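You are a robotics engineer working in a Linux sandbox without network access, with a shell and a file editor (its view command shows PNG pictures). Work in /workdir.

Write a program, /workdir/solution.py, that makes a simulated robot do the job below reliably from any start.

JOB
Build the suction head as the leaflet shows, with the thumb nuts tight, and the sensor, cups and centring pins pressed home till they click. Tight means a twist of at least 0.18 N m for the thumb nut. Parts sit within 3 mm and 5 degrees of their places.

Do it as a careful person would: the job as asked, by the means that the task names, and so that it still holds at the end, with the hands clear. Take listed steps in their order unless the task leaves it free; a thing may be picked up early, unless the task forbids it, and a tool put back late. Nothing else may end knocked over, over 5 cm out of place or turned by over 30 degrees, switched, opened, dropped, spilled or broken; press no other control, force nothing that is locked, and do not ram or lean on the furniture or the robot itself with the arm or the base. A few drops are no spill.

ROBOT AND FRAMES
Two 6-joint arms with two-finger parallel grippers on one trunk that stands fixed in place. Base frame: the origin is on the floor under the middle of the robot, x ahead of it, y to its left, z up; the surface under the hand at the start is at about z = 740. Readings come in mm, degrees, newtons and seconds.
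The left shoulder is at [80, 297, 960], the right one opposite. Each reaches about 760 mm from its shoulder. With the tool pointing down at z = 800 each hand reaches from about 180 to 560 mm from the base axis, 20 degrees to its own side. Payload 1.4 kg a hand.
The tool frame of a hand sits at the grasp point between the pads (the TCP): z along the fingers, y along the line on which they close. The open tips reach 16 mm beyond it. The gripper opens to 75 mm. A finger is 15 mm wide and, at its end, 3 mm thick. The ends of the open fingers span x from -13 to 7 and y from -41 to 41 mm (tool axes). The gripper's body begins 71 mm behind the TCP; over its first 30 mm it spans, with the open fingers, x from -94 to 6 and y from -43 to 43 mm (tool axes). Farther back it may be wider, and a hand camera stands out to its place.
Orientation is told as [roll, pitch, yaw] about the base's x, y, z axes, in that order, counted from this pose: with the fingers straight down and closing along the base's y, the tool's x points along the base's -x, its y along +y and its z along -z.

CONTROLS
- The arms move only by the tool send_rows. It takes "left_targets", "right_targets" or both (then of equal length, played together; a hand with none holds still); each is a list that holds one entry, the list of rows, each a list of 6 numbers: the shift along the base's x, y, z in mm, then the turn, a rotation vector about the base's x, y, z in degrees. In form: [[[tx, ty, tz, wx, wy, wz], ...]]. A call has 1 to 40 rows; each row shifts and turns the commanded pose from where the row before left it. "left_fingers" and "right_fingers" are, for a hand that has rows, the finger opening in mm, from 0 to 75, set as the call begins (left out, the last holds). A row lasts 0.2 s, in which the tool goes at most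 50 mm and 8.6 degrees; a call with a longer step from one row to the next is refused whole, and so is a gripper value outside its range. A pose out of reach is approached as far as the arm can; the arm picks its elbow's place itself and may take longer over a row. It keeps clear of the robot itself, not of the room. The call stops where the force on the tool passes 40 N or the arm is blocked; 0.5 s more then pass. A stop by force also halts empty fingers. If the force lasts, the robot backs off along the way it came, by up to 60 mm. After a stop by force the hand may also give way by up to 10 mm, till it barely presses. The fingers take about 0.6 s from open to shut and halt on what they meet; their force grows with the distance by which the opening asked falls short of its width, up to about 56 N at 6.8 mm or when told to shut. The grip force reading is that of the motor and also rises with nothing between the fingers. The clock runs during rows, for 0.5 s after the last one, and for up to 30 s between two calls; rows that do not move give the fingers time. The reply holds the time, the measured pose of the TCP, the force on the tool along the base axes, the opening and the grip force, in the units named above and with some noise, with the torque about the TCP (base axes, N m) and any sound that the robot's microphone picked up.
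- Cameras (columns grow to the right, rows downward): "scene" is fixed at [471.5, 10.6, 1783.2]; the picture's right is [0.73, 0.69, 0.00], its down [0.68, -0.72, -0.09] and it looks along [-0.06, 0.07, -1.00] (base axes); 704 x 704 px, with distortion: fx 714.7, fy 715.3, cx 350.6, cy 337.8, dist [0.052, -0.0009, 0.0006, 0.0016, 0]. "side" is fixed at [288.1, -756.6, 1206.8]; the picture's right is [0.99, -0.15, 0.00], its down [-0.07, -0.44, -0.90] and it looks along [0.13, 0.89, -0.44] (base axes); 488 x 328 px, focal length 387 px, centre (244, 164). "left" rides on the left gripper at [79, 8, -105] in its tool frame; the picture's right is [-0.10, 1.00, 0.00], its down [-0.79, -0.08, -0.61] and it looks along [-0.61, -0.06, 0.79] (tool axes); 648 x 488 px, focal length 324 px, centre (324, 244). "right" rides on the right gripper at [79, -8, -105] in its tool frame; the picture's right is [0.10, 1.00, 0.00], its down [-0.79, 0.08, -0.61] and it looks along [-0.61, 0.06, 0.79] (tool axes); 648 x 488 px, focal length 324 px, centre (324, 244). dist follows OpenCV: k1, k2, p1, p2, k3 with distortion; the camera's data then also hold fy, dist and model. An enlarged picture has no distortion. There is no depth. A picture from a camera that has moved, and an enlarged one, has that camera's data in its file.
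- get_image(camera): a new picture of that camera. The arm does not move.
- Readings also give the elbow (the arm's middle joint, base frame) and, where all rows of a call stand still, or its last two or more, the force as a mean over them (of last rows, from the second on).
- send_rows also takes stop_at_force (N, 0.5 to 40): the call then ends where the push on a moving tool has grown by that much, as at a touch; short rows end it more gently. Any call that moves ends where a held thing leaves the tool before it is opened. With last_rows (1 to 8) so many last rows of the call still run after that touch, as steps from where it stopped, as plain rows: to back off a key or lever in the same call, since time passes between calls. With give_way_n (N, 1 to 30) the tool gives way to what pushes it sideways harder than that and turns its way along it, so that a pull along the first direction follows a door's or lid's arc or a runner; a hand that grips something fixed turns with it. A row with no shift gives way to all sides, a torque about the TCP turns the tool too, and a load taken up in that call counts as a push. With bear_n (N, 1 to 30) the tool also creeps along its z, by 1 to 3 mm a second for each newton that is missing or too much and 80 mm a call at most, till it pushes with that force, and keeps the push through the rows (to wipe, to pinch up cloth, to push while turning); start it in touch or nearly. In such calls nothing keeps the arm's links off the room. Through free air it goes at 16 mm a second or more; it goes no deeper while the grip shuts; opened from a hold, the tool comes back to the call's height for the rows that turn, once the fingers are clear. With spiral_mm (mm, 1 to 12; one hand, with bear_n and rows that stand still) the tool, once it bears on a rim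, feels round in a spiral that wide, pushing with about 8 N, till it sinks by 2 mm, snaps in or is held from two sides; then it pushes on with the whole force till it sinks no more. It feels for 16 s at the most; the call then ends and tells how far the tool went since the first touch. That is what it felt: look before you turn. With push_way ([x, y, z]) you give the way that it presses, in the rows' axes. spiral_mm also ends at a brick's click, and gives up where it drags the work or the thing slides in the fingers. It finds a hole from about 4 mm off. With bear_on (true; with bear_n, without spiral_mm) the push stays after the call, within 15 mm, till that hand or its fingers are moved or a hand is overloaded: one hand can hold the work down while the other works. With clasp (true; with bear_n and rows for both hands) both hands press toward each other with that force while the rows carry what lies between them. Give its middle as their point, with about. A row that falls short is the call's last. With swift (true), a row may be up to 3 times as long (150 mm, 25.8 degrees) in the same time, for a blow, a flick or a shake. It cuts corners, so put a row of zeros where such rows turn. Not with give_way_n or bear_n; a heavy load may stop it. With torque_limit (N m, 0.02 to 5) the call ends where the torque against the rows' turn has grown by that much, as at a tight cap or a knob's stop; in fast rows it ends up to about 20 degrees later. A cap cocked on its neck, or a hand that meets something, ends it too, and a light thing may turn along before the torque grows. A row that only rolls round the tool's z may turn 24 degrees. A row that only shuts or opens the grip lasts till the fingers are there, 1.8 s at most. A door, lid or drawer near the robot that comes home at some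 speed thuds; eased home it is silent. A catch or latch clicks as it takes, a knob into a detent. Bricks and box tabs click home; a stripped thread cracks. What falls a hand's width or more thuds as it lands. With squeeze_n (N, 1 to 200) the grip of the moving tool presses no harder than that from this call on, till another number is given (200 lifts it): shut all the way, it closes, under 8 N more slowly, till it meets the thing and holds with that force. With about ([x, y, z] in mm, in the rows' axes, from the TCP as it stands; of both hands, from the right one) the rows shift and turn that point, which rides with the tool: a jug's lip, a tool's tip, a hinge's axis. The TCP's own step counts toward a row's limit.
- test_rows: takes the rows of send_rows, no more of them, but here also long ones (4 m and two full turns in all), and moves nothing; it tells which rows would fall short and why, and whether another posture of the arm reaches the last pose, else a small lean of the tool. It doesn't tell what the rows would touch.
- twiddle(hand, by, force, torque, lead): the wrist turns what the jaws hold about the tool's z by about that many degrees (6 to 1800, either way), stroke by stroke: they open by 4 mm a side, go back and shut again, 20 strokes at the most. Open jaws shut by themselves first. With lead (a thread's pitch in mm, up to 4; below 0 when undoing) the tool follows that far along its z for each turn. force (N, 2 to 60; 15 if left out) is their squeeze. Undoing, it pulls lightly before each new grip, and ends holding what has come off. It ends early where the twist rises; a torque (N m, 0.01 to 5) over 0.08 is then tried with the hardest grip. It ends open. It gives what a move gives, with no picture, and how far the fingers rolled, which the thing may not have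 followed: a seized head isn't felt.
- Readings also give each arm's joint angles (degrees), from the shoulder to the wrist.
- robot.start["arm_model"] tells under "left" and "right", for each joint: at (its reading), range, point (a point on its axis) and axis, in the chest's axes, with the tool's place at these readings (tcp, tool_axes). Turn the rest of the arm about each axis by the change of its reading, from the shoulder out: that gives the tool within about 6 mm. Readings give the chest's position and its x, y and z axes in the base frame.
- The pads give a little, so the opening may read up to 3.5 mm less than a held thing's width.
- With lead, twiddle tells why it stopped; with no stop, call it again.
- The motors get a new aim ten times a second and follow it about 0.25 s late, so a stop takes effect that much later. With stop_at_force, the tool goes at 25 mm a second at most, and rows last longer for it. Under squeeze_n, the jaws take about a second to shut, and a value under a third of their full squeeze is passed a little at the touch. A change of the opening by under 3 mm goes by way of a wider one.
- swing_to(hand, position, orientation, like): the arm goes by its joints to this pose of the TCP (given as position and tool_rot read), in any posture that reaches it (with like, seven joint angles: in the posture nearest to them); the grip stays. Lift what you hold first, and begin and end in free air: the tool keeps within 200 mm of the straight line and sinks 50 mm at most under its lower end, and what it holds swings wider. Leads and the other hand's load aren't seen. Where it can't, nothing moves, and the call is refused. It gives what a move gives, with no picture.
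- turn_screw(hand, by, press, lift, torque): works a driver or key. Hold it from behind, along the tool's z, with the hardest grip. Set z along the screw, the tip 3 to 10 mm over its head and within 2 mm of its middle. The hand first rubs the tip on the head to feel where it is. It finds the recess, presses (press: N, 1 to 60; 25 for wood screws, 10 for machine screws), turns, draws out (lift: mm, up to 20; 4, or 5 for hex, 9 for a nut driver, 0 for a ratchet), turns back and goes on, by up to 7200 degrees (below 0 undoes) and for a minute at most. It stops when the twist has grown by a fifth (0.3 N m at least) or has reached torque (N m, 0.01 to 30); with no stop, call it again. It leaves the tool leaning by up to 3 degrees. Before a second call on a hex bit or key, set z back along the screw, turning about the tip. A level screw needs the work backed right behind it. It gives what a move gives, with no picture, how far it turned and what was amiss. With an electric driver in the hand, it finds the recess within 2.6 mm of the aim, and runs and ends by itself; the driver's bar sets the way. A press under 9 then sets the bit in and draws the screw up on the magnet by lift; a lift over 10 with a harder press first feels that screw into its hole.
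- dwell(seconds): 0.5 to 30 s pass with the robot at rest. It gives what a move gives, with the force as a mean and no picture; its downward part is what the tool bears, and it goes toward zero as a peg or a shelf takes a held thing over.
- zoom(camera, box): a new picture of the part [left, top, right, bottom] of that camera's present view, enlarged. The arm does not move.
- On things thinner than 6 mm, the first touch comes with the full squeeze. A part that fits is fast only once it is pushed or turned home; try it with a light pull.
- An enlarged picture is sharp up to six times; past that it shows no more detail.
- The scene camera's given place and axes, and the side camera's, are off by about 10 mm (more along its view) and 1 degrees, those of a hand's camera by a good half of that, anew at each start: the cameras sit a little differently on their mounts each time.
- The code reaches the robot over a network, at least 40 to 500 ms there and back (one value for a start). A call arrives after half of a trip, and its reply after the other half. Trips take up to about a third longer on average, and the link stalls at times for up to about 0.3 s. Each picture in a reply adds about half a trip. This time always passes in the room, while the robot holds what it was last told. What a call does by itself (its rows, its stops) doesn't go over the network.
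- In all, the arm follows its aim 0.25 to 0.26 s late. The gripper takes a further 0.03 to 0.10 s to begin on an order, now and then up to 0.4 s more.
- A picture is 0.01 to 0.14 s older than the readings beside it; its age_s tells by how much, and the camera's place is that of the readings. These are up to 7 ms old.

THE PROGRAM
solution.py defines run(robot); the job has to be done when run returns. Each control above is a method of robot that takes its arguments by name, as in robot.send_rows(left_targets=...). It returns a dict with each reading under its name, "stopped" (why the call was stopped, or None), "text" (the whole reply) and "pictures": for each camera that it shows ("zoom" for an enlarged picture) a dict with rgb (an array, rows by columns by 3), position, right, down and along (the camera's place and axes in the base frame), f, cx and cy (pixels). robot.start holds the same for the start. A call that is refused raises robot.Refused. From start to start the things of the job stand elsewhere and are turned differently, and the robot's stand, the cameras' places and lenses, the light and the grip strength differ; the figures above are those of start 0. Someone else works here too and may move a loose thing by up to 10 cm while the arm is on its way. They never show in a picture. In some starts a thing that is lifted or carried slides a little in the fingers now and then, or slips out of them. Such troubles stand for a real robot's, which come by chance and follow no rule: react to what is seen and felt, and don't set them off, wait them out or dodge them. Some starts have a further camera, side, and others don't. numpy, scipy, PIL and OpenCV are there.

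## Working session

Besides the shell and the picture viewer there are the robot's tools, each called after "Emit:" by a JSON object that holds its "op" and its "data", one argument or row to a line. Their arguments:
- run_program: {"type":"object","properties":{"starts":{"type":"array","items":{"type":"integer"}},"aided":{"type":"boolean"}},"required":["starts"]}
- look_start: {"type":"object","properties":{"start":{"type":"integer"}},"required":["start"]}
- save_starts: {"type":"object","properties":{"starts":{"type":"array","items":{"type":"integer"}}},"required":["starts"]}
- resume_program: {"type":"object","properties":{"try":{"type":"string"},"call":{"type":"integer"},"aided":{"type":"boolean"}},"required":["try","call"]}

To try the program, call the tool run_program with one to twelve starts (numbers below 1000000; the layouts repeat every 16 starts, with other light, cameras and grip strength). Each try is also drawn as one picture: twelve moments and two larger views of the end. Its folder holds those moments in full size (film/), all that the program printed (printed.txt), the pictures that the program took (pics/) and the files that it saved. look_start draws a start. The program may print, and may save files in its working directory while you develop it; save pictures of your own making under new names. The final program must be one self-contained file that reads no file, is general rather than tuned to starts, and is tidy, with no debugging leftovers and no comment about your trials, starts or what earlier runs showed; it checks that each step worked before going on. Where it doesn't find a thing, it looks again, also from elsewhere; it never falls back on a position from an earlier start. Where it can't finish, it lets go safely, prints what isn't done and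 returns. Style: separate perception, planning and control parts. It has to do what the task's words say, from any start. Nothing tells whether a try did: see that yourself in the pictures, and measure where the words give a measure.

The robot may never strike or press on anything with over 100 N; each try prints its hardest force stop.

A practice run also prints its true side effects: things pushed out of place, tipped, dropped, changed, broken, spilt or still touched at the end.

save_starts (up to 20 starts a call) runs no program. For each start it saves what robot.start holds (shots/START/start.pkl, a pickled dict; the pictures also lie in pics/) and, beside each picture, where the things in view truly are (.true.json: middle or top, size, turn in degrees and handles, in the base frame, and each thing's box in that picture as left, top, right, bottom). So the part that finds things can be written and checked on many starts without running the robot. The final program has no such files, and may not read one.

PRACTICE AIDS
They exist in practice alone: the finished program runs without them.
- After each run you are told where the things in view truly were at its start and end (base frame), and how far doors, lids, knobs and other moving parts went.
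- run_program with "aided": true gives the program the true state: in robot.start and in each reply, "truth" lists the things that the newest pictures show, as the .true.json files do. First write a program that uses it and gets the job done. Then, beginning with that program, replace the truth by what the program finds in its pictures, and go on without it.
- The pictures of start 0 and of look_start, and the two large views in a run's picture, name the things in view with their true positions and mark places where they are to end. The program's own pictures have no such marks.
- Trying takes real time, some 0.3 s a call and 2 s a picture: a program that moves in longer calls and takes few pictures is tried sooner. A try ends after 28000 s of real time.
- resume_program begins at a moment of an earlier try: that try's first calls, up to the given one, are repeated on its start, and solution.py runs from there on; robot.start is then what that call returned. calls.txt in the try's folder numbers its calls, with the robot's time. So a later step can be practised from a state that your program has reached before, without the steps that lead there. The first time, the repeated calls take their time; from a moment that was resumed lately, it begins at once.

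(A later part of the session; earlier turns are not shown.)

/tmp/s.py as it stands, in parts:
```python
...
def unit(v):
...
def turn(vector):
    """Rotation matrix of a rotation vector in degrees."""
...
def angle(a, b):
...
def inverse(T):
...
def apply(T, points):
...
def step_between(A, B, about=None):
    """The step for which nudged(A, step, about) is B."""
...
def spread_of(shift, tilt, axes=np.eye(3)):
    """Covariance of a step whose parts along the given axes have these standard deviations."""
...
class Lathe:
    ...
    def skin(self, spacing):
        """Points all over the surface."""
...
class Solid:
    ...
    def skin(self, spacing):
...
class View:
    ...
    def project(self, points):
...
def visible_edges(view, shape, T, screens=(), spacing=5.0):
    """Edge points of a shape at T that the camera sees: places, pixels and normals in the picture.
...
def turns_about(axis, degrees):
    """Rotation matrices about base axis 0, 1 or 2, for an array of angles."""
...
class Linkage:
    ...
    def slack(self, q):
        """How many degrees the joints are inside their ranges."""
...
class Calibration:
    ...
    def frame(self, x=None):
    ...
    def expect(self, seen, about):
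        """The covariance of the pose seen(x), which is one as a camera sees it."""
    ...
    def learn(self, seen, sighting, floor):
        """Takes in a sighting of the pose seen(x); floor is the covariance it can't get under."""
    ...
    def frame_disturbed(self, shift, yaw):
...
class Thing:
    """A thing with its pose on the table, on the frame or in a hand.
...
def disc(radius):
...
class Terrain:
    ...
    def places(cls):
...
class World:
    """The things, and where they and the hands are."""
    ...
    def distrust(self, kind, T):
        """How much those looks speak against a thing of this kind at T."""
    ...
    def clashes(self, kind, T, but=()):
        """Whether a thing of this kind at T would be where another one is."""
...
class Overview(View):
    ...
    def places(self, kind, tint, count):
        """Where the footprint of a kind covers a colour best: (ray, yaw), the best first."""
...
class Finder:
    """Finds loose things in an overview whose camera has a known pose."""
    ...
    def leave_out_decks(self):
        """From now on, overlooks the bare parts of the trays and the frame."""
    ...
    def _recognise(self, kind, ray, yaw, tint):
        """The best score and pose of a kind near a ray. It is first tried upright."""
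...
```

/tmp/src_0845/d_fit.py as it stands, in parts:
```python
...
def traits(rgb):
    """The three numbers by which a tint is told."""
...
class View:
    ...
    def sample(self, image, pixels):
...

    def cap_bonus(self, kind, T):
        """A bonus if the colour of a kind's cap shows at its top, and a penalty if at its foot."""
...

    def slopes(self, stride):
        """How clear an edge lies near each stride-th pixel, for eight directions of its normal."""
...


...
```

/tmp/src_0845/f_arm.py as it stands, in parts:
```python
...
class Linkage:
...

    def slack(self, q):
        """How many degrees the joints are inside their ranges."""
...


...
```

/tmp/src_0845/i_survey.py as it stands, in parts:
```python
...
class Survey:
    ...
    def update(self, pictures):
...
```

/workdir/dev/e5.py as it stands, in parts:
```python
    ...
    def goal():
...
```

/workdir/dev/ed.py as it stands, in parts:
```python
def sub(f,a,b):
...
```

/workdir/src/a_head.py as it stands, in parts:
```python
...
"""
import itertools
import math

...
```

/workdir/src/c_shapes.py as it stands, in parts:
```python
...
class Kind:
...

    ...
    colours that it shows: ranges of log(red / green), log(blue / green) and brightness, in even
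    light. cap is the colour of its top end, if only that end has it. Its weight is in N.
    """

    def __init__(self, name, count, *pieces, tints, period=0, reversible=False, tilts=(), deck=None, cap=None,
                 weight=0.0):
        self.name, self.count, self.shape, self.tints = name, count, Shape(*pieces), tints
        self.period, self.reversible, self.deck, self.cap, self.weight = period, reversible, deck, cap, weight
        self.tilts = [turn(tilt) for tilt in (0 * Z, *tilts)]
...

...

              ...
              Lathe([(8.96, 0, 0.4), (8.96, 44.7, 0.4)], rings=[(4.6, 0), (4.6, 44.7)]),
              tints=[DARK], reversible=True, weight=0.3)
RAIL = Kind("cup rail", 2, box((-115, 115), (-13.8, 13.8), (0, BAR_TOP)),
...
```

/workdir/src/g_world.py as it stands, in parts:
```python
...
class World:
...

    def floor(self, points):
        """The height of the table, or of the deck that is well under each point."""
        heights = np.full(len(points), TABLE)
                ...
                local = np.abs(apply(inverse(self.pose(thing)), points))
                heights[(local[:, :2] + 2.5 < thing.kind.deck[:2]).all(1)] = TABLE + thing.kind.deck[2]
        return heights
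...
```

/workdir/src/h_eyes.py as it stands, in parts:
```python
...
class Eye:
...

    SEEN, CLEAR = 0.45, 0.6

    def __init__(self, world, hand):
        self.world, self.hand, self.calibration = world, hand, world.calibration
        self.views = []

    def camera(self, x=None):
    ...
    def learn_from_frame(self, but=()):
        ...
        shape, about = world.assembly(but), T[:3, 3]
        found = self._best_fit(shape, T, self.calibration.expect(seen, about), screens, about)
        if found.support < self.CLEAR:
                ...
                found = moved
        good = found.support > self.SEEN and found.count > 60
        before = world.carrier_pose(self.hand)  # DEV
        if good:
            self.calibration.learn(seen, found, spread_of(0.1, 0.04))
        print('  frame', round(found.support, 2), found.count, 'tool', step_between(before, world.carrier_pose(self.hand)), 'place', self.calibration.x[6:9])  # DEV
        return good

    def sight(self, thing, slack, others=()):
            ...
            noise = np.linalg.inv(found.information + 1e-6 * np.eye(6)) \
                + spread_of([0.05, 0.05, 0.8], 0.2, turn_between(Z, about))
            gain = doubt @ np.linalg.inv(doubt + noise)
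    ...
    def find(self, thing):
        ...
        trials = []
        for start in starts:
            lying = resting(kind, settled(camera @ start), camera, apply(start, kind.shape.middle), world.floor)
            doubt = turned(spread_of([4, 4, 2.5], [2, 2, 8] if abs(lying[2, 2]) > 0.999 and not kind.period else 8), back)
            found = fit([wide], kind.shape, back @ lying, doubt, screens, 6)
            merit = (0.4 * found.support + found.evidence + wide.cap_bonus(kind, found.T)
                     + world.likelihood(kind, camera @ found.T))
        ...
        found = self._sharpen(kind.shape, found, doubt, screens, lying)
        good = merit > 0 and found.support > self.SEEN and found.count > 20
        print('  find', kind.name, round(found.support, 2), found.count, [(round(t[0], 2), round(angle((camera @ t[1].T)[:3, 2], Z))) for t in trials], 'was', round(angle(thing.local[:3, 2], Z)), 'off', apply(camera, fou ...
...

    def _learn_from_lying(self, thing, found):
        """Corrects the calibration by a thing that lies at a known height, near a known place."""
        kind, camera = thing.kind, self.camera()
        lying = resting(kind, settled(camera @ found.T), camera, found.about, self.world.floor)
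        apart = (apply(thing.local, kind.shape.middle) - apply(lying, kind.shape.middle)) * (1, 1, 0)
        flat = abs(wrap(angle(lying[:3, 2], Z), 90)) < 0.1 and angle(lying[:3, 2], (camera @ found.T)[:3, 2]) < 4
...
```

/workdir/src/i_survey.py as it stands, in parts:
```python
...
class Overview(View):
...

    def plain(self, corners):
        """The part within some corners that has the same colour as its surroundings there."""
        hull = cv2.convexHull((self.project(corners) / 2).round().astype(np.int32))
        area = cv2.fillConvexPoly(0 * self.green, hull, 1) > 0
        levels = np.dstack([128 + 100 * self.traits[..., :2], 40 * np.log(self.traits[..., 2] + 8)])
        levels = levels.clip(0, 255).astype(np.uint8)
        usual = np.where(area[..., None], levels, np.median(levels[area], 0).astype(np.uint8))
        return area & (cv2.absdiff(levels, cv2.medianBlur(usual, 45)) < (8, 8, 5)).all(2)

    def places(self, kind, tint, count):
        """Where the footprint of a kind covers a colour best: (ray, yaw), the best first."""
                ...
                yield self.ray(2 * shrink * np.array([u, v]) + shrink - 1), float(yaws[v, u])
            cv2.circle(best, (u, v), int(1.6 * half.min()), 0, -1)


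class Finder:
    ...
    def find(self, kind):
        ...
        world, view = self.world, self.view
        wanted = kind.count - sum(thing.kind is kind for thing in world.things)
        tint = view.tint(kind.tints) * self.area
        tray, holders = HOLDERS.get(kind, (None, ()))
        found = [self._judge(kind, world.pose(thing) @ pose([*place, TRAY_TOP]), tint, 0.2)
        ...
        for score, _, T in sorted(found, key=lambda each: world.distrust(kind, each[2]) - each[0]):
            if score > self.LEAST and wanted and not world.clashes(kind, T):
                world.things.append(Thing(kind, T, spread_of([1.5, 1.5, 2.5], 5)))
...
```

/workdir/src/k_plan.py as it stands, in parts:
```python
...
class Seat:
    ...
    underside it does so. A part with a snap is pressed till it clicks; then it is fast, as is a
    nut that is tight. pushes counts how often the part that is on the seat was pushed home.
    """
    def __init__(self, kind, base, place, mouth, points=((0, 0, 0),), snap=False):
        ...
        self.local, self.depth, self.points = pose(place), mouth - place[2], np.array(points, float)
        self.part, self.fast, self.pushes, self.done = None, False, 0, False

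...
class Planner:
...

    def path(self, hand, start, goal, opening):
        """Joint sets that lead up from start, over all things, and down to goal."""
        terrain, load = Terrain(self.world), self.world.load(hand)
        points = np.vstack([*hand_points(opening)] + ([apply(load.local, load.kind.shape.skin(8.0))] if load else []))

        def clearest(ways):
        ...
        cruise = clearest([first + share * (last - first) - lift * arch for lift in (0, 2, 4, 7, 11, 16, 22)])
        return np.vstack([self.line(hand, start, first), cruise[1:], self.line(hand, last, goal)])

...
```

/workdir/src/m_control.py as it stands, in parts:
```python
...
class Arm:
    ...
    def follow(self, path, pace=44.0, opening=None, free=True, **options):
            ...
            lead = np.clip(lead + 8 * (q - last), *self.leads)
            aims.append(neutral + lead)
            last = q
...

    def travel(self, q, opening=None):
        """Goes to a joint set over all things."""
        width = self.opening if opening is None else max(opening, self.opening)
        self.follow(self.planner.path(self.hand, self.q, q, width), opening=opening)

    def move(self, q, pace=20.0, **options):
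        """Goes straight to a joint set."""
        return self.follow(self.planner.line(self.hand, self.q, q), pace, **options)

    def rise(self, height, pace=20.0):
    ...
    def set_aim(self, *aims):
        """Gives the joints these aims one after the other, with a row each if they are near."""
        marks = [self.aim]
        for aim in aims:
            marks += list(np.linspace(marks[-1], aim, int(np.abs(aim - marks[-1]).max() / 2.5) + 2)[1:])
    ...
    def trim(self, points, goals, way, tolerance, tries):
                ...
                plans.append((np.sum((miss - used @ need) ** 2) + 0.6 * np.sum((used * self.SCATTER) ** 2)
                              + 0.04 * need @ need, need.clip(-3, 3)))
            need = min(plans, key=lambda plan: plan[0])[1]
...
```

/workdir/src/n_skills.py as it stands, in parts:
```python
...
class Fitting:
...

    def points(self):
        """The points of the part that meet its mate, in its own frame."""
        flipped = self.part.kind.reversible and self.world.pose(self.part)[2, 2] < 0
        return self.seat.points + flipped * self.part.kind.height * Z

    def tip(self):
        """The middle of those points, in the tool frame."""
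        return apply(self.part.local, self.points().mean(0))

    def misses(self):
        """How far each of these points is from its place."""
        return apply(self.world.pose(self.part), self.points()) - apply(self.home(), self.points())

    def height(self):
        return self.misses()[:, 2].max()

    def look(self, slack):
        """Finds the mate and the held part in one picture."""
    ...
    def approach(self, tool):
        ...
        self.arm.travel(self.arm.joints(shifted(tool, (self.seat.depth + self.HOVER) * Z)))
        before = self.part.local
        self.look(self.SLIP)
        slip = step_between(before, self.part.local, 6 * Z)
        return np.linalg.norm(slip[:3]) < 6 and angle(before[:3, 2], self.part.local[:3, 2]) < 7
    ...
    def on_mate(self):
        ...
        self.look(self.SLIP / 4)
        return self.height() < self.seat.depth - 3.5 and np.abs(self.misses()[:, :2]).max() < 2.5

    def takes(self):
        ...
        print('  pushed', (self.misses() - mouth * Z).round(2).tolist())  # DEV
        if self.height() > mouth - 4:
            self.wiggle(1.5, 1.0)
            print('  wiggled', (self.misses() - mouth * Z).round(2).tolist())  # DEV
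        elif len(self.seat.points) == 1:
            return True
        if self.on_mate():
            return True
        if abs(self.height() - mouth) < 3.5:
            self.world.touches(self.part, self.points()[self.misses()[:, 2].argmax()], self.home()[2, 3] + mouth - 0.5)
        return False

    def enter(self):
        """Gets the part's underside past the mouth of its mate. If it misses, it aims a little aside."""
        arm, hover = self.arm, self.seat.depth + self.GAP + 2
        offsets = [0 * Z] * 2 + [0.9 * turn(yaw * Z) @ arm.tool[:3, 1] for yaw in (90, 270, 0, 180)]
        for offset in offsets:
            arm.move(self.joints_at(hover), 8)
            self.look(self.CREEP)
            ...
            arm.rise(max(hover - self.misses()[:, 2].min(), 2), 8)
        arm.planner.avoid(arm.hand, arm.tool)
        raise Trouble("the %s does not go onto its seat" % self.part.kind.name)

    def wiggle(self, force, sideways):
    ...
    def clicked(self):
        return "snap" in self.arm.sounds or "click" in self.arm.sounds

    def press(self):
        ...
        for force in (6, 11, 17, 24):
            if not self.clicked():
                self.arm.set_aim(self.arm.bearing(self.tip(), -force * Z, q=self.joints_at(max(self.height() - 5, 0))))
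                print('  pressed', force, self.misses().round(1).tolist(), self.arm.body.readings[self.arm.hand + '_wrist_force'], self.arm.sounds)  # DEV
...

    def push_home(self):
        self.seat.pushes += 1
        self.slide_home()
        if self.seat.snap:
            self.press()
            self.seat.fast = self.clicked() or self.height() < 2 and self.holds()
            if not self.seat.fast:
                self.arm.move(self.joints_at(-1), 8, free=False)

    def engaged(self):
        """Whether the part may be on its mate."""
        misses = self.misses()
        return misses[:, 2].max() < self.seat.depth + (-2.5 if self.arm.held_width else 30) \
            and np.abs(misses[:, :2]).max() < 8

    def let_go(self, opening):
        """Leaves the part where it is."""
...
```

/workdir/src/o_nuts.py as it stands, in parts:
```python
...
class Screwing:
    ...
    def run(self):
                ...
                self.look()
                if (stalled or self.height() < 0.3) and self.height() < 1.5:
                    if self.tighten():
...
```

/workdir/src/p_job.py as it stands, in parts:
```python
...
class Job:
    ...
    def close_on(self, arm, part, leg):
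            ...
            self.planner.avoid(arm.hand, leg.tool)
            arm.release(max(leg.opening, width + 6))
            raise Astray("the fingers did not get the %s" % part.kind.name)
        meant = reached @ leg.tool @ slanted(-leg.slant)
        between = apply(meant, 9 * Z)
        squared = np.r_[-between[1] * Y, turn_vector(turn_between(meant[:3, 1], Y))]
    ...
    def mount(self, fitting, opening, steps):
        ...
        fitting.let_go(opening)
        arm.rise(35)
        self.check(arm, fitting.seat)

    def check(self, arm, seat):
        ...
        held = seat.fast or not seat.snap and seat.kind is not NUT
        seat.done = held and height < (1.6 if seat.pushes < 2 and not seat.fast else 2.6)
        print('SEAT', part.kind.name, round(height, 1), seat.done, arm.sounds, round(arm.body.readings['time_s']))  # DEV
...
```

View /tmp/m.png

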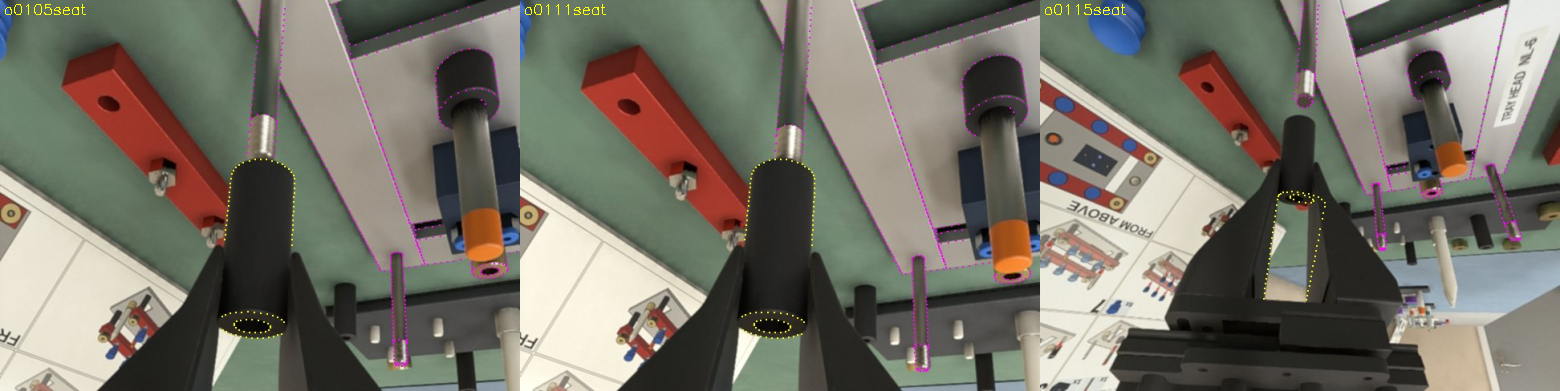

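```bash
cd /workdir && cp -r src /tmp/src_1230 && cd dev && python3 - <<'E'
from ed import *
# ---- eyes
sub('h_eyes.py','''    SEEN, CLEAR = 0.45, 0.6
''','''    SEEN = 0.45
''')
sub('h_eyes.py','''        self.views = []
''','''        self.views, self.usual_support = [], 0.9
''')
between('h_eyes.py','        found = self._best_fit(shape, T, self.calibration.expect(seen, about), screens, about)','        good = found.support > self.SEEN and found.count > 60','''        doubt, pushed = self.calibration.expect(seen, about), turned(spread_of([9, 9, 0], [0, 0, 4]), T)
        found = self._best_fit(shape, T, doubt, screens, about)
        if found.support < max(self.usual_support - 0.06, 0.6):
            other = self._thorough_fit(shape, T, doubt + pushed, screens, about)
            print('  frame moved?', round(found.support, 2), round(other.support, 2))  # DEV
            if other.support > max(found.support, self.SEEN) + 0.04:
                found, step = other, step_between(T, other.T, about)
                if step @ np.linalg.solve(doubt + spread_of(0.3, 0.1), step) > 25:
                    self.calibration.frame_disturbed(9, 4)
''')
sub('h_eyes.py','''            self.calibration.learn(seen, found, spread_of(0.1, 0.04))
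''','''            self.calibration.learn(seen, found, spread_of(0.1, 0.04))
            self.usual_support += 0.2 * (found.support - self.usual_support)
''')
sub('h_eyes.py','spread_of([0.05, 0.05, 0.8], 0.2,','spread_of([0.05, 0.05, 1.2], 0.2,')
between('h_eyes.py','''        for start in starts:
            lying''','''            doubt = turned(spread_of([4, 4, 2.5]''','''        for lying in (each for start in starts for each in self._ways_to_lie(kind, start)):
''')
sub('h_eyes.py','good = merit > 0 and found.support > self.SEEN and found.count > 20','good = merit > 0.3 and found.support > 0.4 and found.count > 20')
sub('h_eyes.py','''    def _learn_from_lying(self, thing, found):''','''    def _ways_to_lie(self, kind, T):
        """The poses in which a thing that shows as at T can lie: near the rim of a deck, on it or beside it."""
        camera, ray = self.camera(), apply(T, kind.shape.middle)
        beside, on = (resting(kind, settled(camera @ T), camera, ray, functools.partial(self.world.floor, inset=inset))
                      for inset in (10, -2))
        return [beside] + [on] * bool(on[2, 3] > beside[2, 3] + 2)

    def _learn_from_lying(self, thing, found):''')
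sub('h_eyes.py','''        lying = resting(kind, settled(camera @ found.T), camera, found.about, self.world.floor)
''','''        lying = min(self._ways_to_lie(kind, found.T), key=lambda T: abs((T - camera @ found.T)[2, 3]))
''')
sub('a_head.py','import itertools\n','import functools\nimport itertools\n')
sub('g_world.py','''    def floor(self, points):
        """The height of the table, or of the deck that is well under each point."""''','''    def floor(self, points, inset=2.5):
        """The height of the table under each point, or of a deck if the point is so far inside its rim."""''')
sub('g_world.py','local[:, :2] + 2.5 <','local[:, :2] + inset <')
# ---- fitting
between('n_skills.py','    def points(self):','    def height(self):','''    def tip(self):
        """The middle of the points at which the part meets its mate, in the tool frame."""
        return apply(self.part.local, self.seat.points.mean(0))

    def misses(self):
        """How far each of those points is from its place."""
        return apply(self.world.pose(self.part), self.seat.points) - apply(self.home(), self.seat.points)

    def aside(self):
        return np.linalg.norm(self.misses()[:, :2], axis=1).max()

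''')
s=open('/workdir/src/n_skills.py').read().replace('self.points()','self.seat.points'); open('/workdir/src/n_skills.py','w').write(s)
sub('n_skills.py','''        before = self.part.local
        self.look(self.SLIP)
''','''        before = max(self.part.local @ self.part.kind.turns(360), key=lambda T: self.arm.tool[2] @ T[:, 2])
        self.part.local = before
        self.look(self.SLIP)
''')
sub('n_skills.py','return self.height() < self.seat.depth - 3.5 and np.abs(self.misses()[:, :2]).max() < 2.5','return self.clicked() or self.height() < self.seat.depth - 3.5 and self.aside() < 3.5')
between('n_skills.py','        if self.height() > mouth - 4:','    def enter(self):','''        if self.height() > mouth - 4:
            self.wiggle(1.5, 1.0)
            print('  wiggled', (self.misses() - mouth * Z).round(2).tolist())  # DEV
        elif len(self.seat.points) == 1 and self.aside() < 3:
            return True
        if self.on_mate():
            return True
        if abs(self.height() - mouth) < 3.5 and self.aside() < 4:
            highest = self.seat.points[self.misses()[:, 2].argmax()]
            self.world.touches(self.part, highest, self.home()[2, 3] + mouth - 0.3)
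        return False

''')
between('n_skills.py','        offsets = [0 * Z] * 2','            arm.move(self.joints_at(hover), 8)','''        toward = unit((arm.eye.camera()[:3, 3] - self.home()[:3, 3]) * (1, 1, 0)) * (1 + 0.6 * self.seat.failures)
        for offset in (0 * Z, 0 * Z, toward, -toward, 0.7 * np.cross(toward, Z), 0.7 * np.cross(Z, toward)):
''')
sub('n_skills.py','''        arm.planner.avoid(arm.hand, arm.tool)
        raise Trouble("the %s does not go onto''','''        arm.planner.avoid(arm.hand, arm.tool)
        self.seat.failures = (self.seat.failures + 1) % 3
        raise Trouble("the %s does not go onto''')
sub('k_plan.py','self.part, self.fast, self.pushes, self.done = None, False, 0, False','self.part, self.fast, self.pushes, self.failures, self.done = None, False, 0, 0, False')
sub('k_plan.py','pushes counts how often the part that is on the seat was pushed home.','pushes counts how often the part that is on the seat was pushed home, and\n    failures how often one did not find the mouth.')
sub('n_skills.py','''        return "snap" in self.arm.sounds or "click" in self.arm.sounds
''','''        """Whether the part was heard to snap in, and not to pop out again."""
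        return self.seat.snap and max(map(self.arm.sounds.rfind, ("snap", "click"))) > self.arm.sounds.rfind("pop")
''')
sub('n_skills.py','''            if not self.clicked():
                self.arm.set_aim(self.arm.bearing''','''            if not self.clicked() and self.aside() < 5:
                self.arm.set_aim(self.arm.bearing''')
between('n_skills.py','    def push_home(self):','    def engaged(self):','''    def push_home(self):
        """Takes the part all the way down. One that should click and does not may be fast already."""
        self.seat.pushes += 1
        self.slide_home()
        if self.seat.snap:
            self.press()
            self.seat.fast = self.clicked() or self.height() < 2 and self.holds()
            if not self.seat.fast:
                self.slide_home()
                self.press()
                self.seat.fast = self.clicked()

''')
between('n_skills.py','        misses = self.misses()\n        return misses[:, 2].max()','    def let_go','''        return self.clicked() or (self.height() < self.seat.depth + (-2.5 if self.arm.held_width else 30)
                                  and self.aside() < 8)

''')
# ---- nuts
sub('o_nuts.py','''if (stalled or self.height() < 0.3) and self.height() < 1.5:''','''if self.height() < (3.2 if stalled else 0.3):''')
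# ---- control
between('m_control.py','    def travel(self, q, opening=None):','    def move(self','''    def travel(self, q, opening=None):
        """Goes to a joint set over all things. The fingers keep their opening till they are clear."""
        up, onward = self.planner.path(self.hand, self.q, q, {self.opening, opening or self.opening})
        if opening and abs(opening - self.opening) > 3 and len(up) > 1:
            self.follow(up)
            up = up[:0]
        self.follow(np.vstack([up, onward]), opening=opening)

''')
sub('k_plan.py','''    def path(self, hand, start, goal, opening):
        """Joint sets that lead up from start, over all things, and down to goal."""
        terrain, load = Terrain(self.world), self.world.load(hand)
        points = np.vstack([*hand_points(opening)] + ([apply(load.local, load.kind.shape.skin(8.0))] if load else []))
''','''    def path(self, hand, start, goal, openings):
        """Joint sets that lead up from start, and others that lead on over all things and down to goal."""
        terrain, load = Terrain(self.world), self.world.load(hand)
        points = np.vstack([*hand_points(max(openings)), hand_points(min(openings))[0]]
                           + ([apply(load.local, load.kind.shape.skin(8.0))] if load else []))
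''')
sub('k_plan.py','return np.vstack([self.line(hand, start, first), cruise[1:], self.line(hand, last, goal)])','return self.line(hand, start, first), np.vstack([cruise[1:], self.line(hand, last, goal)])')
sub('m_control.py','''        marks = [self.aim]
        for aim in aims:''','''        marks, aims = [self.aim], np.clip(aims, self.links.LOW - 1, self.links.HIGH + 1)
        for aim in aims:''')
sub('m_control.py','''                              + 0.04 * need @ need, need.clip(-3, 3)))''','''                              + 0.04 * need @ need + 10 * max(0.5 - self.links.slack(q + need), 0),
                              need.clip(-3, 3)))''')
# ---- job
sub('p_job.py','''            arm.release(max(leg.opening, width + 6))
''','''            arm.release(max(leg.opening, width + 6))
            if width < 3:
                self.world.missed(part)
''')
sub('p_job.py','''        arm.rise(35)
        self.check(arm, fitting.seat)''','''        heard = len(arm.sounds)
        arm.rise(35)
        fitting.seat.fast &= "pop" not in arm.sounds[heard:]
        self.check(arm, fitting.seat)''')
sub('p_job.py','seat.done = held and height < (1.6 if seat.pushes < 2 and not seat.fast else 2.6)','seat.done = held and height < (3.5 if seat.fast else 1.8 if seat.pushes < 2 else 2.6)')
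E
python3 - <<'E'
import pickle,glob
d=pickle.load(open(glob.glob('/workdir/shots/*/start.pkl')[0],'rb')); print([ (j['range']) for j in d['arm_model']['right']['joints']] if 'joints' in d['arm_model']['right'] else d['arm_model']['right'])
E
ls /tmp/w*.pkl; cat /workdir/dev/t_sv.py; ls /workdir/shots | tr '\n' ' '
```

```text
{'at': [27.04, 8.53, 0.0, 90.92, 80.48, 90.32, 26.76], 'range': [[-148.0, 173.0], [-88.0, 118.0], [0.0, 0.0], [2.0, 175.0], [-88.0, 88.0], [2.0, 178.0], [-118.0, 118.0]], 'point': [[60.0, -300.0, -40.9], [77.8, -290.9, 0.0], [77.8, -290.9, 0.0], [112.7, -273.1, 261.1], [336.7, -158.8, 280.1], [372.0, -140.8, 206.1], [336.9, -158.9, 170.8]], 'axis': [[0.0, 0.0, 1.0], [-0.4545, 0.8907, 0.0], [0.0, 0.0, 0.0], [-0.4545, 0.8907, 0.0], [-0.4545, 0.8907, 0.0], [-0.8907, -0.4545, -0.0013], [0.0037, -0.0044, -1.0]], 'slides': [False, False, False, False, False, False, False], 'tcp': [293.4, -159.7, 39.6], 'tool_axes': [[-1.0, -0.0049, -0.0037], [-0.0049, 1.0, -0.0044], [0.0037, -0.0044, -1.0]]}
/tmp/w17.pkl
/tmp/w19.pkl
/tmp/w20.pkl
/tmp/w21.pkl
/tmp/w22.pkl
/tmp/w23.pkl
/tmp/w24.pkl
/tmp/w27.pkl
/tmp/w28.pkl
/tmp/w29.pkl
/tmp/w30.pkl
/tmp/w31.pkl
from sv import *
import time
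np.set_printoptions(precision=1,suppress=True,linewidth=200)
CROPS=[]
NAME={'tray sensor':'sensor','suction head frame':'frame'}
def test(s,pics,show=False):
    W=World(None); S=Survey(W); S.next={}; t=time.time(); ok=S.update(pics); t=time.time()-t
    tr=truth(s); F=[x for x in tr if x['name']=='suction head frame'][0]; A=pose(F['centre'][:2]+[740],turn(F['yaw']*Z))@inverse(W.calibration.frame())
    out=[]; miss=[]
    for x in tr:
        n=NAME.get(x['name'],x['name']); c=[(np.linalg.norm(apply(A@W.pose(th),th.kind.shape.middle)[:2]-x['centre'][:2]),th) for th in W.things if th.kind.name==n]
        if n!='frame' and any(th.kind.name==n for th in W.things): out.append(min(d for d,_ in c)); miss+=[(n,x['centre'])]*int(out[-1]>6)
    print(s,ok,'%.1fs'%t,'n',len(W.things),'yaw',round(heading(A[:3,0]),1),'err',np.sort(out)[-3:],'low',sorted((float(round(th.score,2)),th.kind.name[-6:]) for th in W.things[1:])[:2],'next',{k[-6:]:float(v) for k,v in S.next.items()},
          'odd',[(th.kind.name[-4:],round(angle(th.local[:3,2],Z))) for th in W.things if angle(th.local[:3,2],Z)>6])
    im=S.view.rgb[:,:,::-1].copy(); B=inverse(S.camera)
    for th in W.things:
        for u in visible_edges(S.view,th.kind.shape,B@W.pose(th),[Placed(o.kind.shape,B@W.pose(o)) for o in W.things if o is not th],3)[1].round().astype(int): im[u[1],u[0]]=(0,255,255)
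    odd=[apply(W.pose(th),th.kind.shape.middle) for th in W.things[1:] if th.score<1.0 and not th.kind.deck or angle(th.local[:3,2],Z)>30]+[apply(inverse(A),c) for n,c in miss]
    for p in odd:
        u,v=S.view.project(apply(B,p)).astype(int); c=cv2.resize(np.pad(im,((60,60),(60,60),(0,0)))[v:v+120,u:u+120],None,fx=2,fy=2,interpolation=cv2.INTER_CUBIC); cv2.putText(c,str(s),(3,14),0,.5,(255,255,255)); CROPS.append(c)
    cv2.imwrite(f'/workdir/v/sv{s}.png',im); return W,S
def pictures(run):
    L,P=load(run); return [dict(e['pic'],rgb=rgb(e)) for e in P if e['name']=='zoom' and e['cam']=='scene']
if __name__=='__main__':
    for s in map(int,sys.argv[1:]): W,S=test(s,pictures(f'007_start{s}'))
    montage(CROPS,'/workdir/v/a.png',8)
0 1 10 11 12 13 14 15 2 3 4 5 6 7 8 9 
```

```bash
cd /workdir/dev && python3 - <<'E'
from ed import *
sub('m_control.py','np.clip(aims, self.links.LOW - 1, self.links.HIGH + 1)','self.links.within_range(aims)')
sub('m_control.py','            aims.append(neutral + lead)','            aims.append(self.links.within_range(neutral + lead))')
sub('f_arm.py','''    def slack(self, q):''','''    def within_range(self, q):
        return np.clip(q, self.LOW + 0.2, self.HIGH - 0.2)

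    def slack(self, q):''')
sub('i_survey.py','''            cv2.circle(best, (u, v), int(1.6 * half.min()), 0, -1)
''','''            along = (half[0] - half[1]) * turn(yaws[v, u] * Z)[1::-1, 0]
            cv2.line(best, *[tuple(map(int, (u, v) + side * along)) for side in SIDES], 0, int(3.2 * half[1]))
''')
sub('i_survey.py','''    def plain(self, corners):
        """The part within some corners that has the same colour as its surroundings there."""
        hull = cv2.convexHull((self.project(corners) / 2).round().astype(np.int32))
        area = cv2.fillConvexPoly(0 * self.green, hull, 1) > 0
''','''    def within(self, corners):
        hull = cv2.convexHull((self.project(corners) / 2).round().astype(np.int32))
        return cv2.fillConvexPoly(0 * self.green, hull, 1) > 0

    def plain(self, corners):
        """The part within some corners that has the same colour as its surroundings there."""
        area = self.within(corners)
''')
sub('i_survey.py','''        wanted = kind.count - sum(thing.kind is kind for thing in world.things)
        tint = view.tint(kind.tints) * self.area
''','''        known = [thing for thing in world.things if thing.kind is kind]
        wanted, tint = kind.count - len(known), view.tint(kind.tints) * self.area
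        for thing in known:
            tint[view.within(apply(inverse(self.camera) @ world.pose(thing), kind.shape.corners))] = 0
''')
sub('i_survey.py','''            if score > self.LEAST and wanted and not world.clashes(kind, T):''','''            if score - world.distrust(kind, T) > self.LEAST and wanted and not world.clashes(kind, T):''')
E
cat > t_sv2.py <<'E'
"""survey on stored overviews: python3 t_sv2.py run[:call] ..."""
from off import *
import time,gzip,os
np.set_printoptions(precision=1,suppress=True,linewidth=200)
G=src(); G['print']=lambda *a,**k:None; globals().update({k:v for k,v in G.items() if k[0]!='_' and k not in('load','print')})
KINDS={k.name:k for k in (FRAME,SENSOR_TRAY,PIN_TRAY,SENSOR,BLOCK,SLEEVE,RAIL,NUT,CUP,PIN)}
NAME={'tray sensor':'sensor','suction head frame':'frame'}
def truth(s):
    j=json.load(open(glob.glob(f'/workdir/shots/{s%16}/pics/*scene.true.json')[0])); return j if isinstance(j,list) else j['things']
def tiles(run,n=None):
    L,P=load(run); Zs=[e for e in P if e['name']=='zoom' and e['cam']=='scene']
    if run[:3]!='007':
        n=n or min(int(f[-14:-10]) for f in glob.glob(f'/workdir/runs/{run}/o*survey.jpg')); Zs=[e for e in Zs if n-9<e['n']<=n]
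    return [dict(e['pic'],rgb=rgb(e)) for e in Zs]
def survey(arg):
    run,*n=arg.split(':'); n=int(n[0]) if n else None; W=World(None); S=Survey(W); v=Overview(tiles(run,n))
    if n:
        ck=max(f for f in glob.glob(f'/workdir/runs/{run}/ck*.pkl') if int(f[-8:-4])<n); d=pickle.load(gzip.open(ck)); c=W.calibration
        c.x,c.P,c.frame_at_first,S.camera=d['x'],d['P'],d['first'],d['camera']; W.things+=[Thing(KINDS[k],l,o,ca) for k,l,o,ca in d['things'][1:] if ca=='frame']
    S.find_frame(v); S.find_loose_things(v); return W,S,v,n,int(run.split('start')[1])
CROPS=[]
def test(arg):
    t=time.time(); W,S,v,n,s=survey(arg); t=time.time()-t; out=[0]; miss=[]; A=np.eye(4)
    if not n:
        tr=truth(s); F=[x for x in tr if x['name']=='suction head frame'][0]; A=pose(F['centre'][:2]+[740],turn(F['yaw']*Z))@inverse(W.calibration.frame())
        for x in tr:
            nm=NAME.get(x['name'],x['name']); c=[np.linalg.norm(apply(A@W.pose(th),th.kind.shape.middle)[:2]-x['centre'][:2]) for th in W.things if th.kind.name==nm]
            if c: out.append(min(c)); miss+=[x['centre']]*int(out[-1]>7)
    lo=[t for t in W.things if hasattr(t,'score')]
    print(arg,'%.0fs'%t,'n',len(W.things),'err',np.sort(out)[-2:],'low',sorted((float(round(th.score,2)),th.kind.name[-6:]) for th in lo)[:2],'odd',[(th.kind.name[-4:],round(angle(th.local[:3,2],Z))) for th in lo if angle(th.local[:3,2],Z)>30])
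    im=v.rgb[:,:,::-1].copy(); B=inverse(S.camera)
    for th in lo:
        for u in visible_edges(v,th.kind.shape,B@W.pose(th),(),4)[1].round().astype(int): im[u[1],u[0]]=(0,255,255)
    for p in [apply(W.pose(th),th.kind.shape.middle) for th in lo if th.score<1.05 and not th.kind.deck]+[apply(inverse(A),c) for c in miss]:
        u,w=v.project(apply(B,p)).astype(int); c=cv2.resize(np.pad(im,((50,50),(50,50),(0,0)))[w:w+100,u:u+100],None,fx=2,fy=2,interpolation=cv2.INTER_CUBIC); cv2.putText(c,arg[9:],(3,14),0,.5,(255,255,255)); CROPS.append(c)
    if not n: pickle.dump(dict(things=[(t.kind.name,t.local,t.doubt,t.carrier) for t in W.things],first=W.calibration.frame_at_first,ground=W.ground,top=W.table_top),open(f'/tmp/lay{s%16}.pkl','wb'))
if __name__=='__main__':
    for a in sys.argv[1:]: test(a)
    if CROPS: montage(CROPS,'/tmp/m.png',8)
E
python3 t_sv2.py 020_start82:270 020_start82:295 020_start86 020_start86:132 020_start88:1295
```

```text
020_start82:270 11s n 23 err [0] low [(1.11, 'n tray'), (1.15, 'mb nut')] odd []
020_start82:295 10s n 23 err [0] low [(1.13, 'n tray'), (1.15, 'mb nut')] odd []
020_start86 13s n 23 err [ 1.8 53. ] low [(0.95, 'sleeve'), (1.05, 'n tray')] odd []
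020_start86:132 14s n 23 err [0] low [(1.03, 'sleeve'), (1.07, 'n tray')] odd []
020_start88:1295 9s n 23 err [0] low [(1.12, 'n tray'), (1.16, 'r tray')] odd []
```

```bash
cd /workdir/dev && cat > /tmp/d1.py <<'E'
import sys; sys.path.insert(0,'/workdir/dev')
from t_sv2 import *
W,S,v,n,s=survey('020_start86')
print([ (x['name'],x['centre'],x.get('size')) for x in truth(86) if 'sleeve' in x['name']])
W.things=[t for t in W.things if t.kind is not SLEEVE]
F=Finder(W,v,S.camera); F.leave_out_decks(); tint=v.tint(SLEEVE.tints)*F.area
for ray,yaw in v.places(SLEEVE,tint,22):
    sc,me,T=F._recognise(SLEEVE,ray,yaw,tint); p=resting(SLEEVE,np.eye(3),S.camera,ray,W.floor)[:3,3]
    print(p,round(sc,2),round(me,2),T[:3,3],round(angle(T[:3,2],Z)))
a=cv2.resize(tint,None,fx=2,fy=2,interpolation=cv2.INTER_NEAREST)[180:420,400:780]
cv2.imwrite('/tmp/m.png',cv2.resize(np.hstack([v.rgb[180:420,400:780,::-1],np.dstack([a]*3)]),None,fx=2,fy=2))
E
python3 /tmp/d1.py
```

```text
[('spacer sleeve', [644.0, 194.0, 774.0], [18.0, 18.0, 45.0]), ('spacer sleeve', [622.0, 146.0, 762.0], [18.0, 18.0, 45.0]), ('spacer sleeve', [336.0, 247.0, 762.0], [18.0, 18.0, 45.0]), ('spacer sleeve', [389.0, 310.0, 762.0], [18.0, 18.0, 45.0])]
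[611.7 143.3 740. ] 1.28 1.09 [611.9 142.8 739.9] 0
[ 534.4 -291.4  752. ] 0.46 0.19 [ 531.9 -292.3  751.9] 1
[319.9 242.9 740. ] 1.48 1.41 [325.  241.5 739.9] 0
[372.5 307.6 740. ] 1.51 1.44 [377.4 305.1 740. ] 0
[ 585.5 -322.8  752. ] 0.5 0.28 [ 583.6 -332.2  755.3] 22
[629.2 269.9 752. ] 0.95 0.67 [628.2 273.2 752.1] 2
[413.2 242.9 752. ] 0.52 0.28 [414.8 244.1 752.1] 1
[499.8 -37.  754. ] 0.0 0.0 [0. 0. 0.] 0
[ 368.8 -326.9  752. ] 0.47 0.18 [ 358.9 -329.7  755.5] 24
[497.9 204.6 752. ] 0.44 0.27 [498.1 205.3 751.8] 1
[629.3 254.8 752. ] 0.86 0.61 [628.4 269.6 752. ] 3
[412.  223.2 752. ] 0.0 0.0 [0. 0. 0.] 0
[334.  240.6 740. ] 1.48 1.41 [325.  241.5 739.9] 0
[ 520.5 -290.2  752. ] 0.53 0.27 [ 520.9 -296.2  755. ] 19
[385.4 301.7 740. ] 1.51 1.44 [377.4 305.1 740. ] 0
[ 346.8 -325.7  752. ] 0.75 0.43 [ 353.3 -337.4  755.9] 27
[635.1 187.2 752. ] 0.88 0.65 [633.7 191.4 752.1] 1
[ 347.8 -236.5  752. ] 0.75 0.51 [ 381.2 -240.8  759.9] 73
[630.5 162.8 752. ] 0.73 0.6 [619.5 159.  752.1] 23
[497.9 240.7 752. ] 0.0 0.0 [0. 0. 0.] 0
[499.1 182.5 752. ] 0.0 0.0 [0. 0. 0.] 0
[616.5 248.9 752. ] 0.86 0.59 [628.7 260.8 752. ] 4
```

View /tmp/m.png

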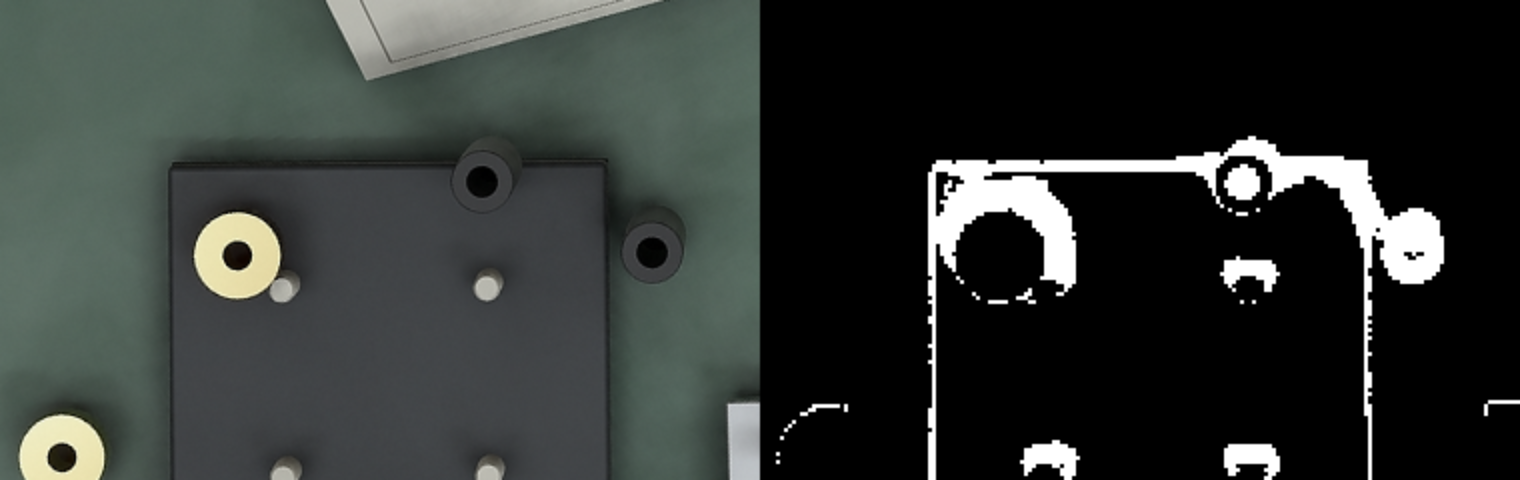

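```bash
cd /workdir/dev && python3 - <<'E'
from ed import *
between('i_survey.py','        return area & (cv2.absdiff','    def places(','''        change = np.int16(levels) - cv2.medianBlur(usual, 45)
        bores = cv2.dilate(cv2.erode(np.uint8(change[..., 2] < -28), disc(1)), disc(5))
        return area & (np.abs(change) < (8, 8, 5)).all(2) & (bores == 0)

''')
sub('i_survey.py','has the same colour as its surroundings there."""','has the colour of its surroundings and is not round a bore."""')
between('d_fit.py','    def cap_bonus(','    def slopes(','''    def mark_bonus(self, kind, T):
        """A bonus if a thing at T shows its coloured cap or its dark bore where it should, else a penalty."""
        if kind.cap:
            ends = np.outer(np.r_[3:12:2, kind.height - np.r_[3:12:2]], Z)
            seen, (low, high) = traits(self.sample(self.tone, self.project(apply(T, ends)))), np.array(kind.cap).T
            foot, top = ((seen > low) & (seen < high)).all(1).reshape(2, -1).mean(1)
            return 0.4 * float(top - foot)
        facing = -unit(T[:3, 3]) @ T[:3, 2]
        if kind.bore and abs(facing) > 0.6:
            ring, end = turns_about(2, np.arange(0, 360, 30)) @ X * kind.bore, (facing > 0) * kind.height * Z
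            inside, around = (np.median(self.sample(self.tone, self.project(apply(T, size * ring + end))))
                              for size in (0.5, 1.5))
            return float(np.interp((inside + 3) / (around + 3), (0.6, 0.9), (0.1, -0.25)))
        return 0.0

''')
sub('i_survey.py','cap_bonus','mark_bonus'); sub('h_eyes.py','cap_bonus','mark_bonus')
sub('c_shapes.py','cap=None,\n                 weight=0.0):','cap=None,\n                 bore=0.0, weight=0.0):')
sub('c_shapes.py','self.period, self.reversible, self.deck, self.cap, self.weight = period, reversible, deck, cap, weight','self.period, self.reversible, self.deck = period, reversible, deck\n        self.cap, self.bore, self.weight = cap, bore, weight')
sub('c_shapes.py','if only that end has it. Its weight is in N.','if only that end has it, and bore the radius of a\n    deep hole through it. Its weight is in N.')
sub('c_shapes.py','tints=[DARK], reversible=True, weight','tints=[DARK], reversible=True, bore=4.6, weight')
E
(python3 t_sv2.py 007_start{17,19,20,21,22,23,24,27,28,29,30,31} > /tmp/a.txt; cp /tmp/m.png /tmp/m1.png) & python3 t_sv2.py 020_start{80..89} 020_start86:132 > /tmp/b.txt; cp /tmp/m.png /tmp/m2.png; wait; cat /tmp/a.txt /tmp/b.txt | cut -c1-200
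```

```text
007_start17 16s n 23 err [3.5 3.6] low [(1.01, 'p rail'), (1.02, 'n tray')] odd []
007_start19 16s n 23 err [1.6 1.6] low [(1.05, 'r tray'), (1.12, 'n tray')] odd []
007_start20 16s n 23 err [3.1 6.6] low [(0.98, 'r tray'), (1.06, 'on cup')] odd [('eeve', 91), ('eeve', 91)]
007_start21 17s n 23 err [1.8 2. ] low [(1.02, 'r tray'), (1.11, 'n tray')] odd [('eeve', 91)]
007_start22 13s n 23 err [1.6 1.9] low [(1.06, 'r tray'), (1.07, 'n tray')] odd []
007_start23 18s n 23 err [ 10.1 137.6] low [(0.91, 'on cup'), (0.95, ' block')] odd [('lock', 90), (' nut', 89), ('eeve', 93)]
007_start24 16s n 23 err [3.  4.1] low [(1.05, 'n tray'), (1.09, ' block')] odd []
007_start27 13s n 23 err [1.8 1.9] low [(1.09, 'n tray'), (1.11, 'mb nut')] odd [(' nut', 134), (' nut', 136), ('eeve', 90)]
007_start28 15s n 23 err [2.3 2.6] low [(1.1, 'r tray'), (1.11, 'n tray')] odd [('eeve', 89)]
007_start29 16s n 23 err [3.  3.2] low [(1.1, 'n tray'), (1.12, 'p rail')] odd []
007_start30 21s n 23 err [ 4.8 61.7] low [(0.91, 'mb nut'), (0.97, 'sleeve')] odd [(' cup', 88), (' nut', 90), (' nut', 80)]
007_start31 17s n 23 err [2.9 6.5] low [(0.91, 'p rail'), (0.94, 'n tray')] odd [(' cup', 89), (' nut', 35)]
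020_start80 15s n 23 err [2.2 2.3] low [(0.9, 'r tray'), (1.08, 'n tray')] odd []
020_start81 17s n 23 err [3.2 3.5] low [(1.07, 'n tray'), (1.13, 'r tray')] odd []
020_start82 14s n 23 err [3.2 3.3] low [(1.08, 'p rail'), (1.1, 'r tray')] odd []
020_start83 14s n 23 err [1.2 2.5] low [(1.07, 'r tray'), (1.09, 'n tray')] odd []
020_start84 15s n 23 err [3.2 3.7] low [(1.1, 'r tray'), (1.13, 'n tray')] odd [('eeve', 91), ('eeve', 90)]
020_start85 12s n 23 err [1.7 1.7] low [(1.02, 'n tray'), (1.06, 'r tray')] odd [('eeve', 90)]
020_start86 12s n 23 err [1.4 1.8] low [(1.05, 'n tray'), (1.09, ' block')] odd []
020_start87 14s n 23 err [3.1 4.1] low [(1.01, 'n tray'), (1.04, 'r tray')] odd [(' nut', 31), ('eeve', 68)]
020_start88 13s n 23 err [1.6 3.3] low [(1.1, 'n tray'), (1.11, 'r tray')] odd []
020_start89 16s n 23 err [1.9 1.9] low [(1.03, 'r tray'), (1.06, ' block')] odd []
020_start86:132 16s n 23 err [0] low [(1.07, 'n tray'), (1.15, 'r tray')] odd []
```

```bash
cd /workdir/runs; grep -A2 'find suction cup 0.[456]' 020_start8[478]/log.txt | grep -v learnt | cut -c1-200; ls 020_start88/o09[3-9]* | xargs -n1 basename | tr '\n' ' '; python3 - <<'E'
import cv2,numpy as np
a=cv2.imread('/tmp/m1.png'); b=cv2.imread('/tmp/m2.png'); print(a.shape,b.shape)
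E
```

```text
020_start88/log.txt:  find suction cup 0.49 283 [(0.39, 1), (0.32, 1), (0.3, 3), (0.05, 24), (0.14, 17), (0.09, 23), (0.14, 14)] was 2 off [ -0.4 -11.   -0.5]
020_start88/log.txt-  pic 941 find
o0933seat.jpg o0938done.jpg o0941find.jpg o0948seat.jpg o0951seat.jpg o0954seat.jpg o0961seat.jpg o0966seat.jpg o0977seat.jpg o0982seat.jpg o0993seat.jpg o0998seat.jpg (400, 1600, 3) (480, 1520, 3)
```

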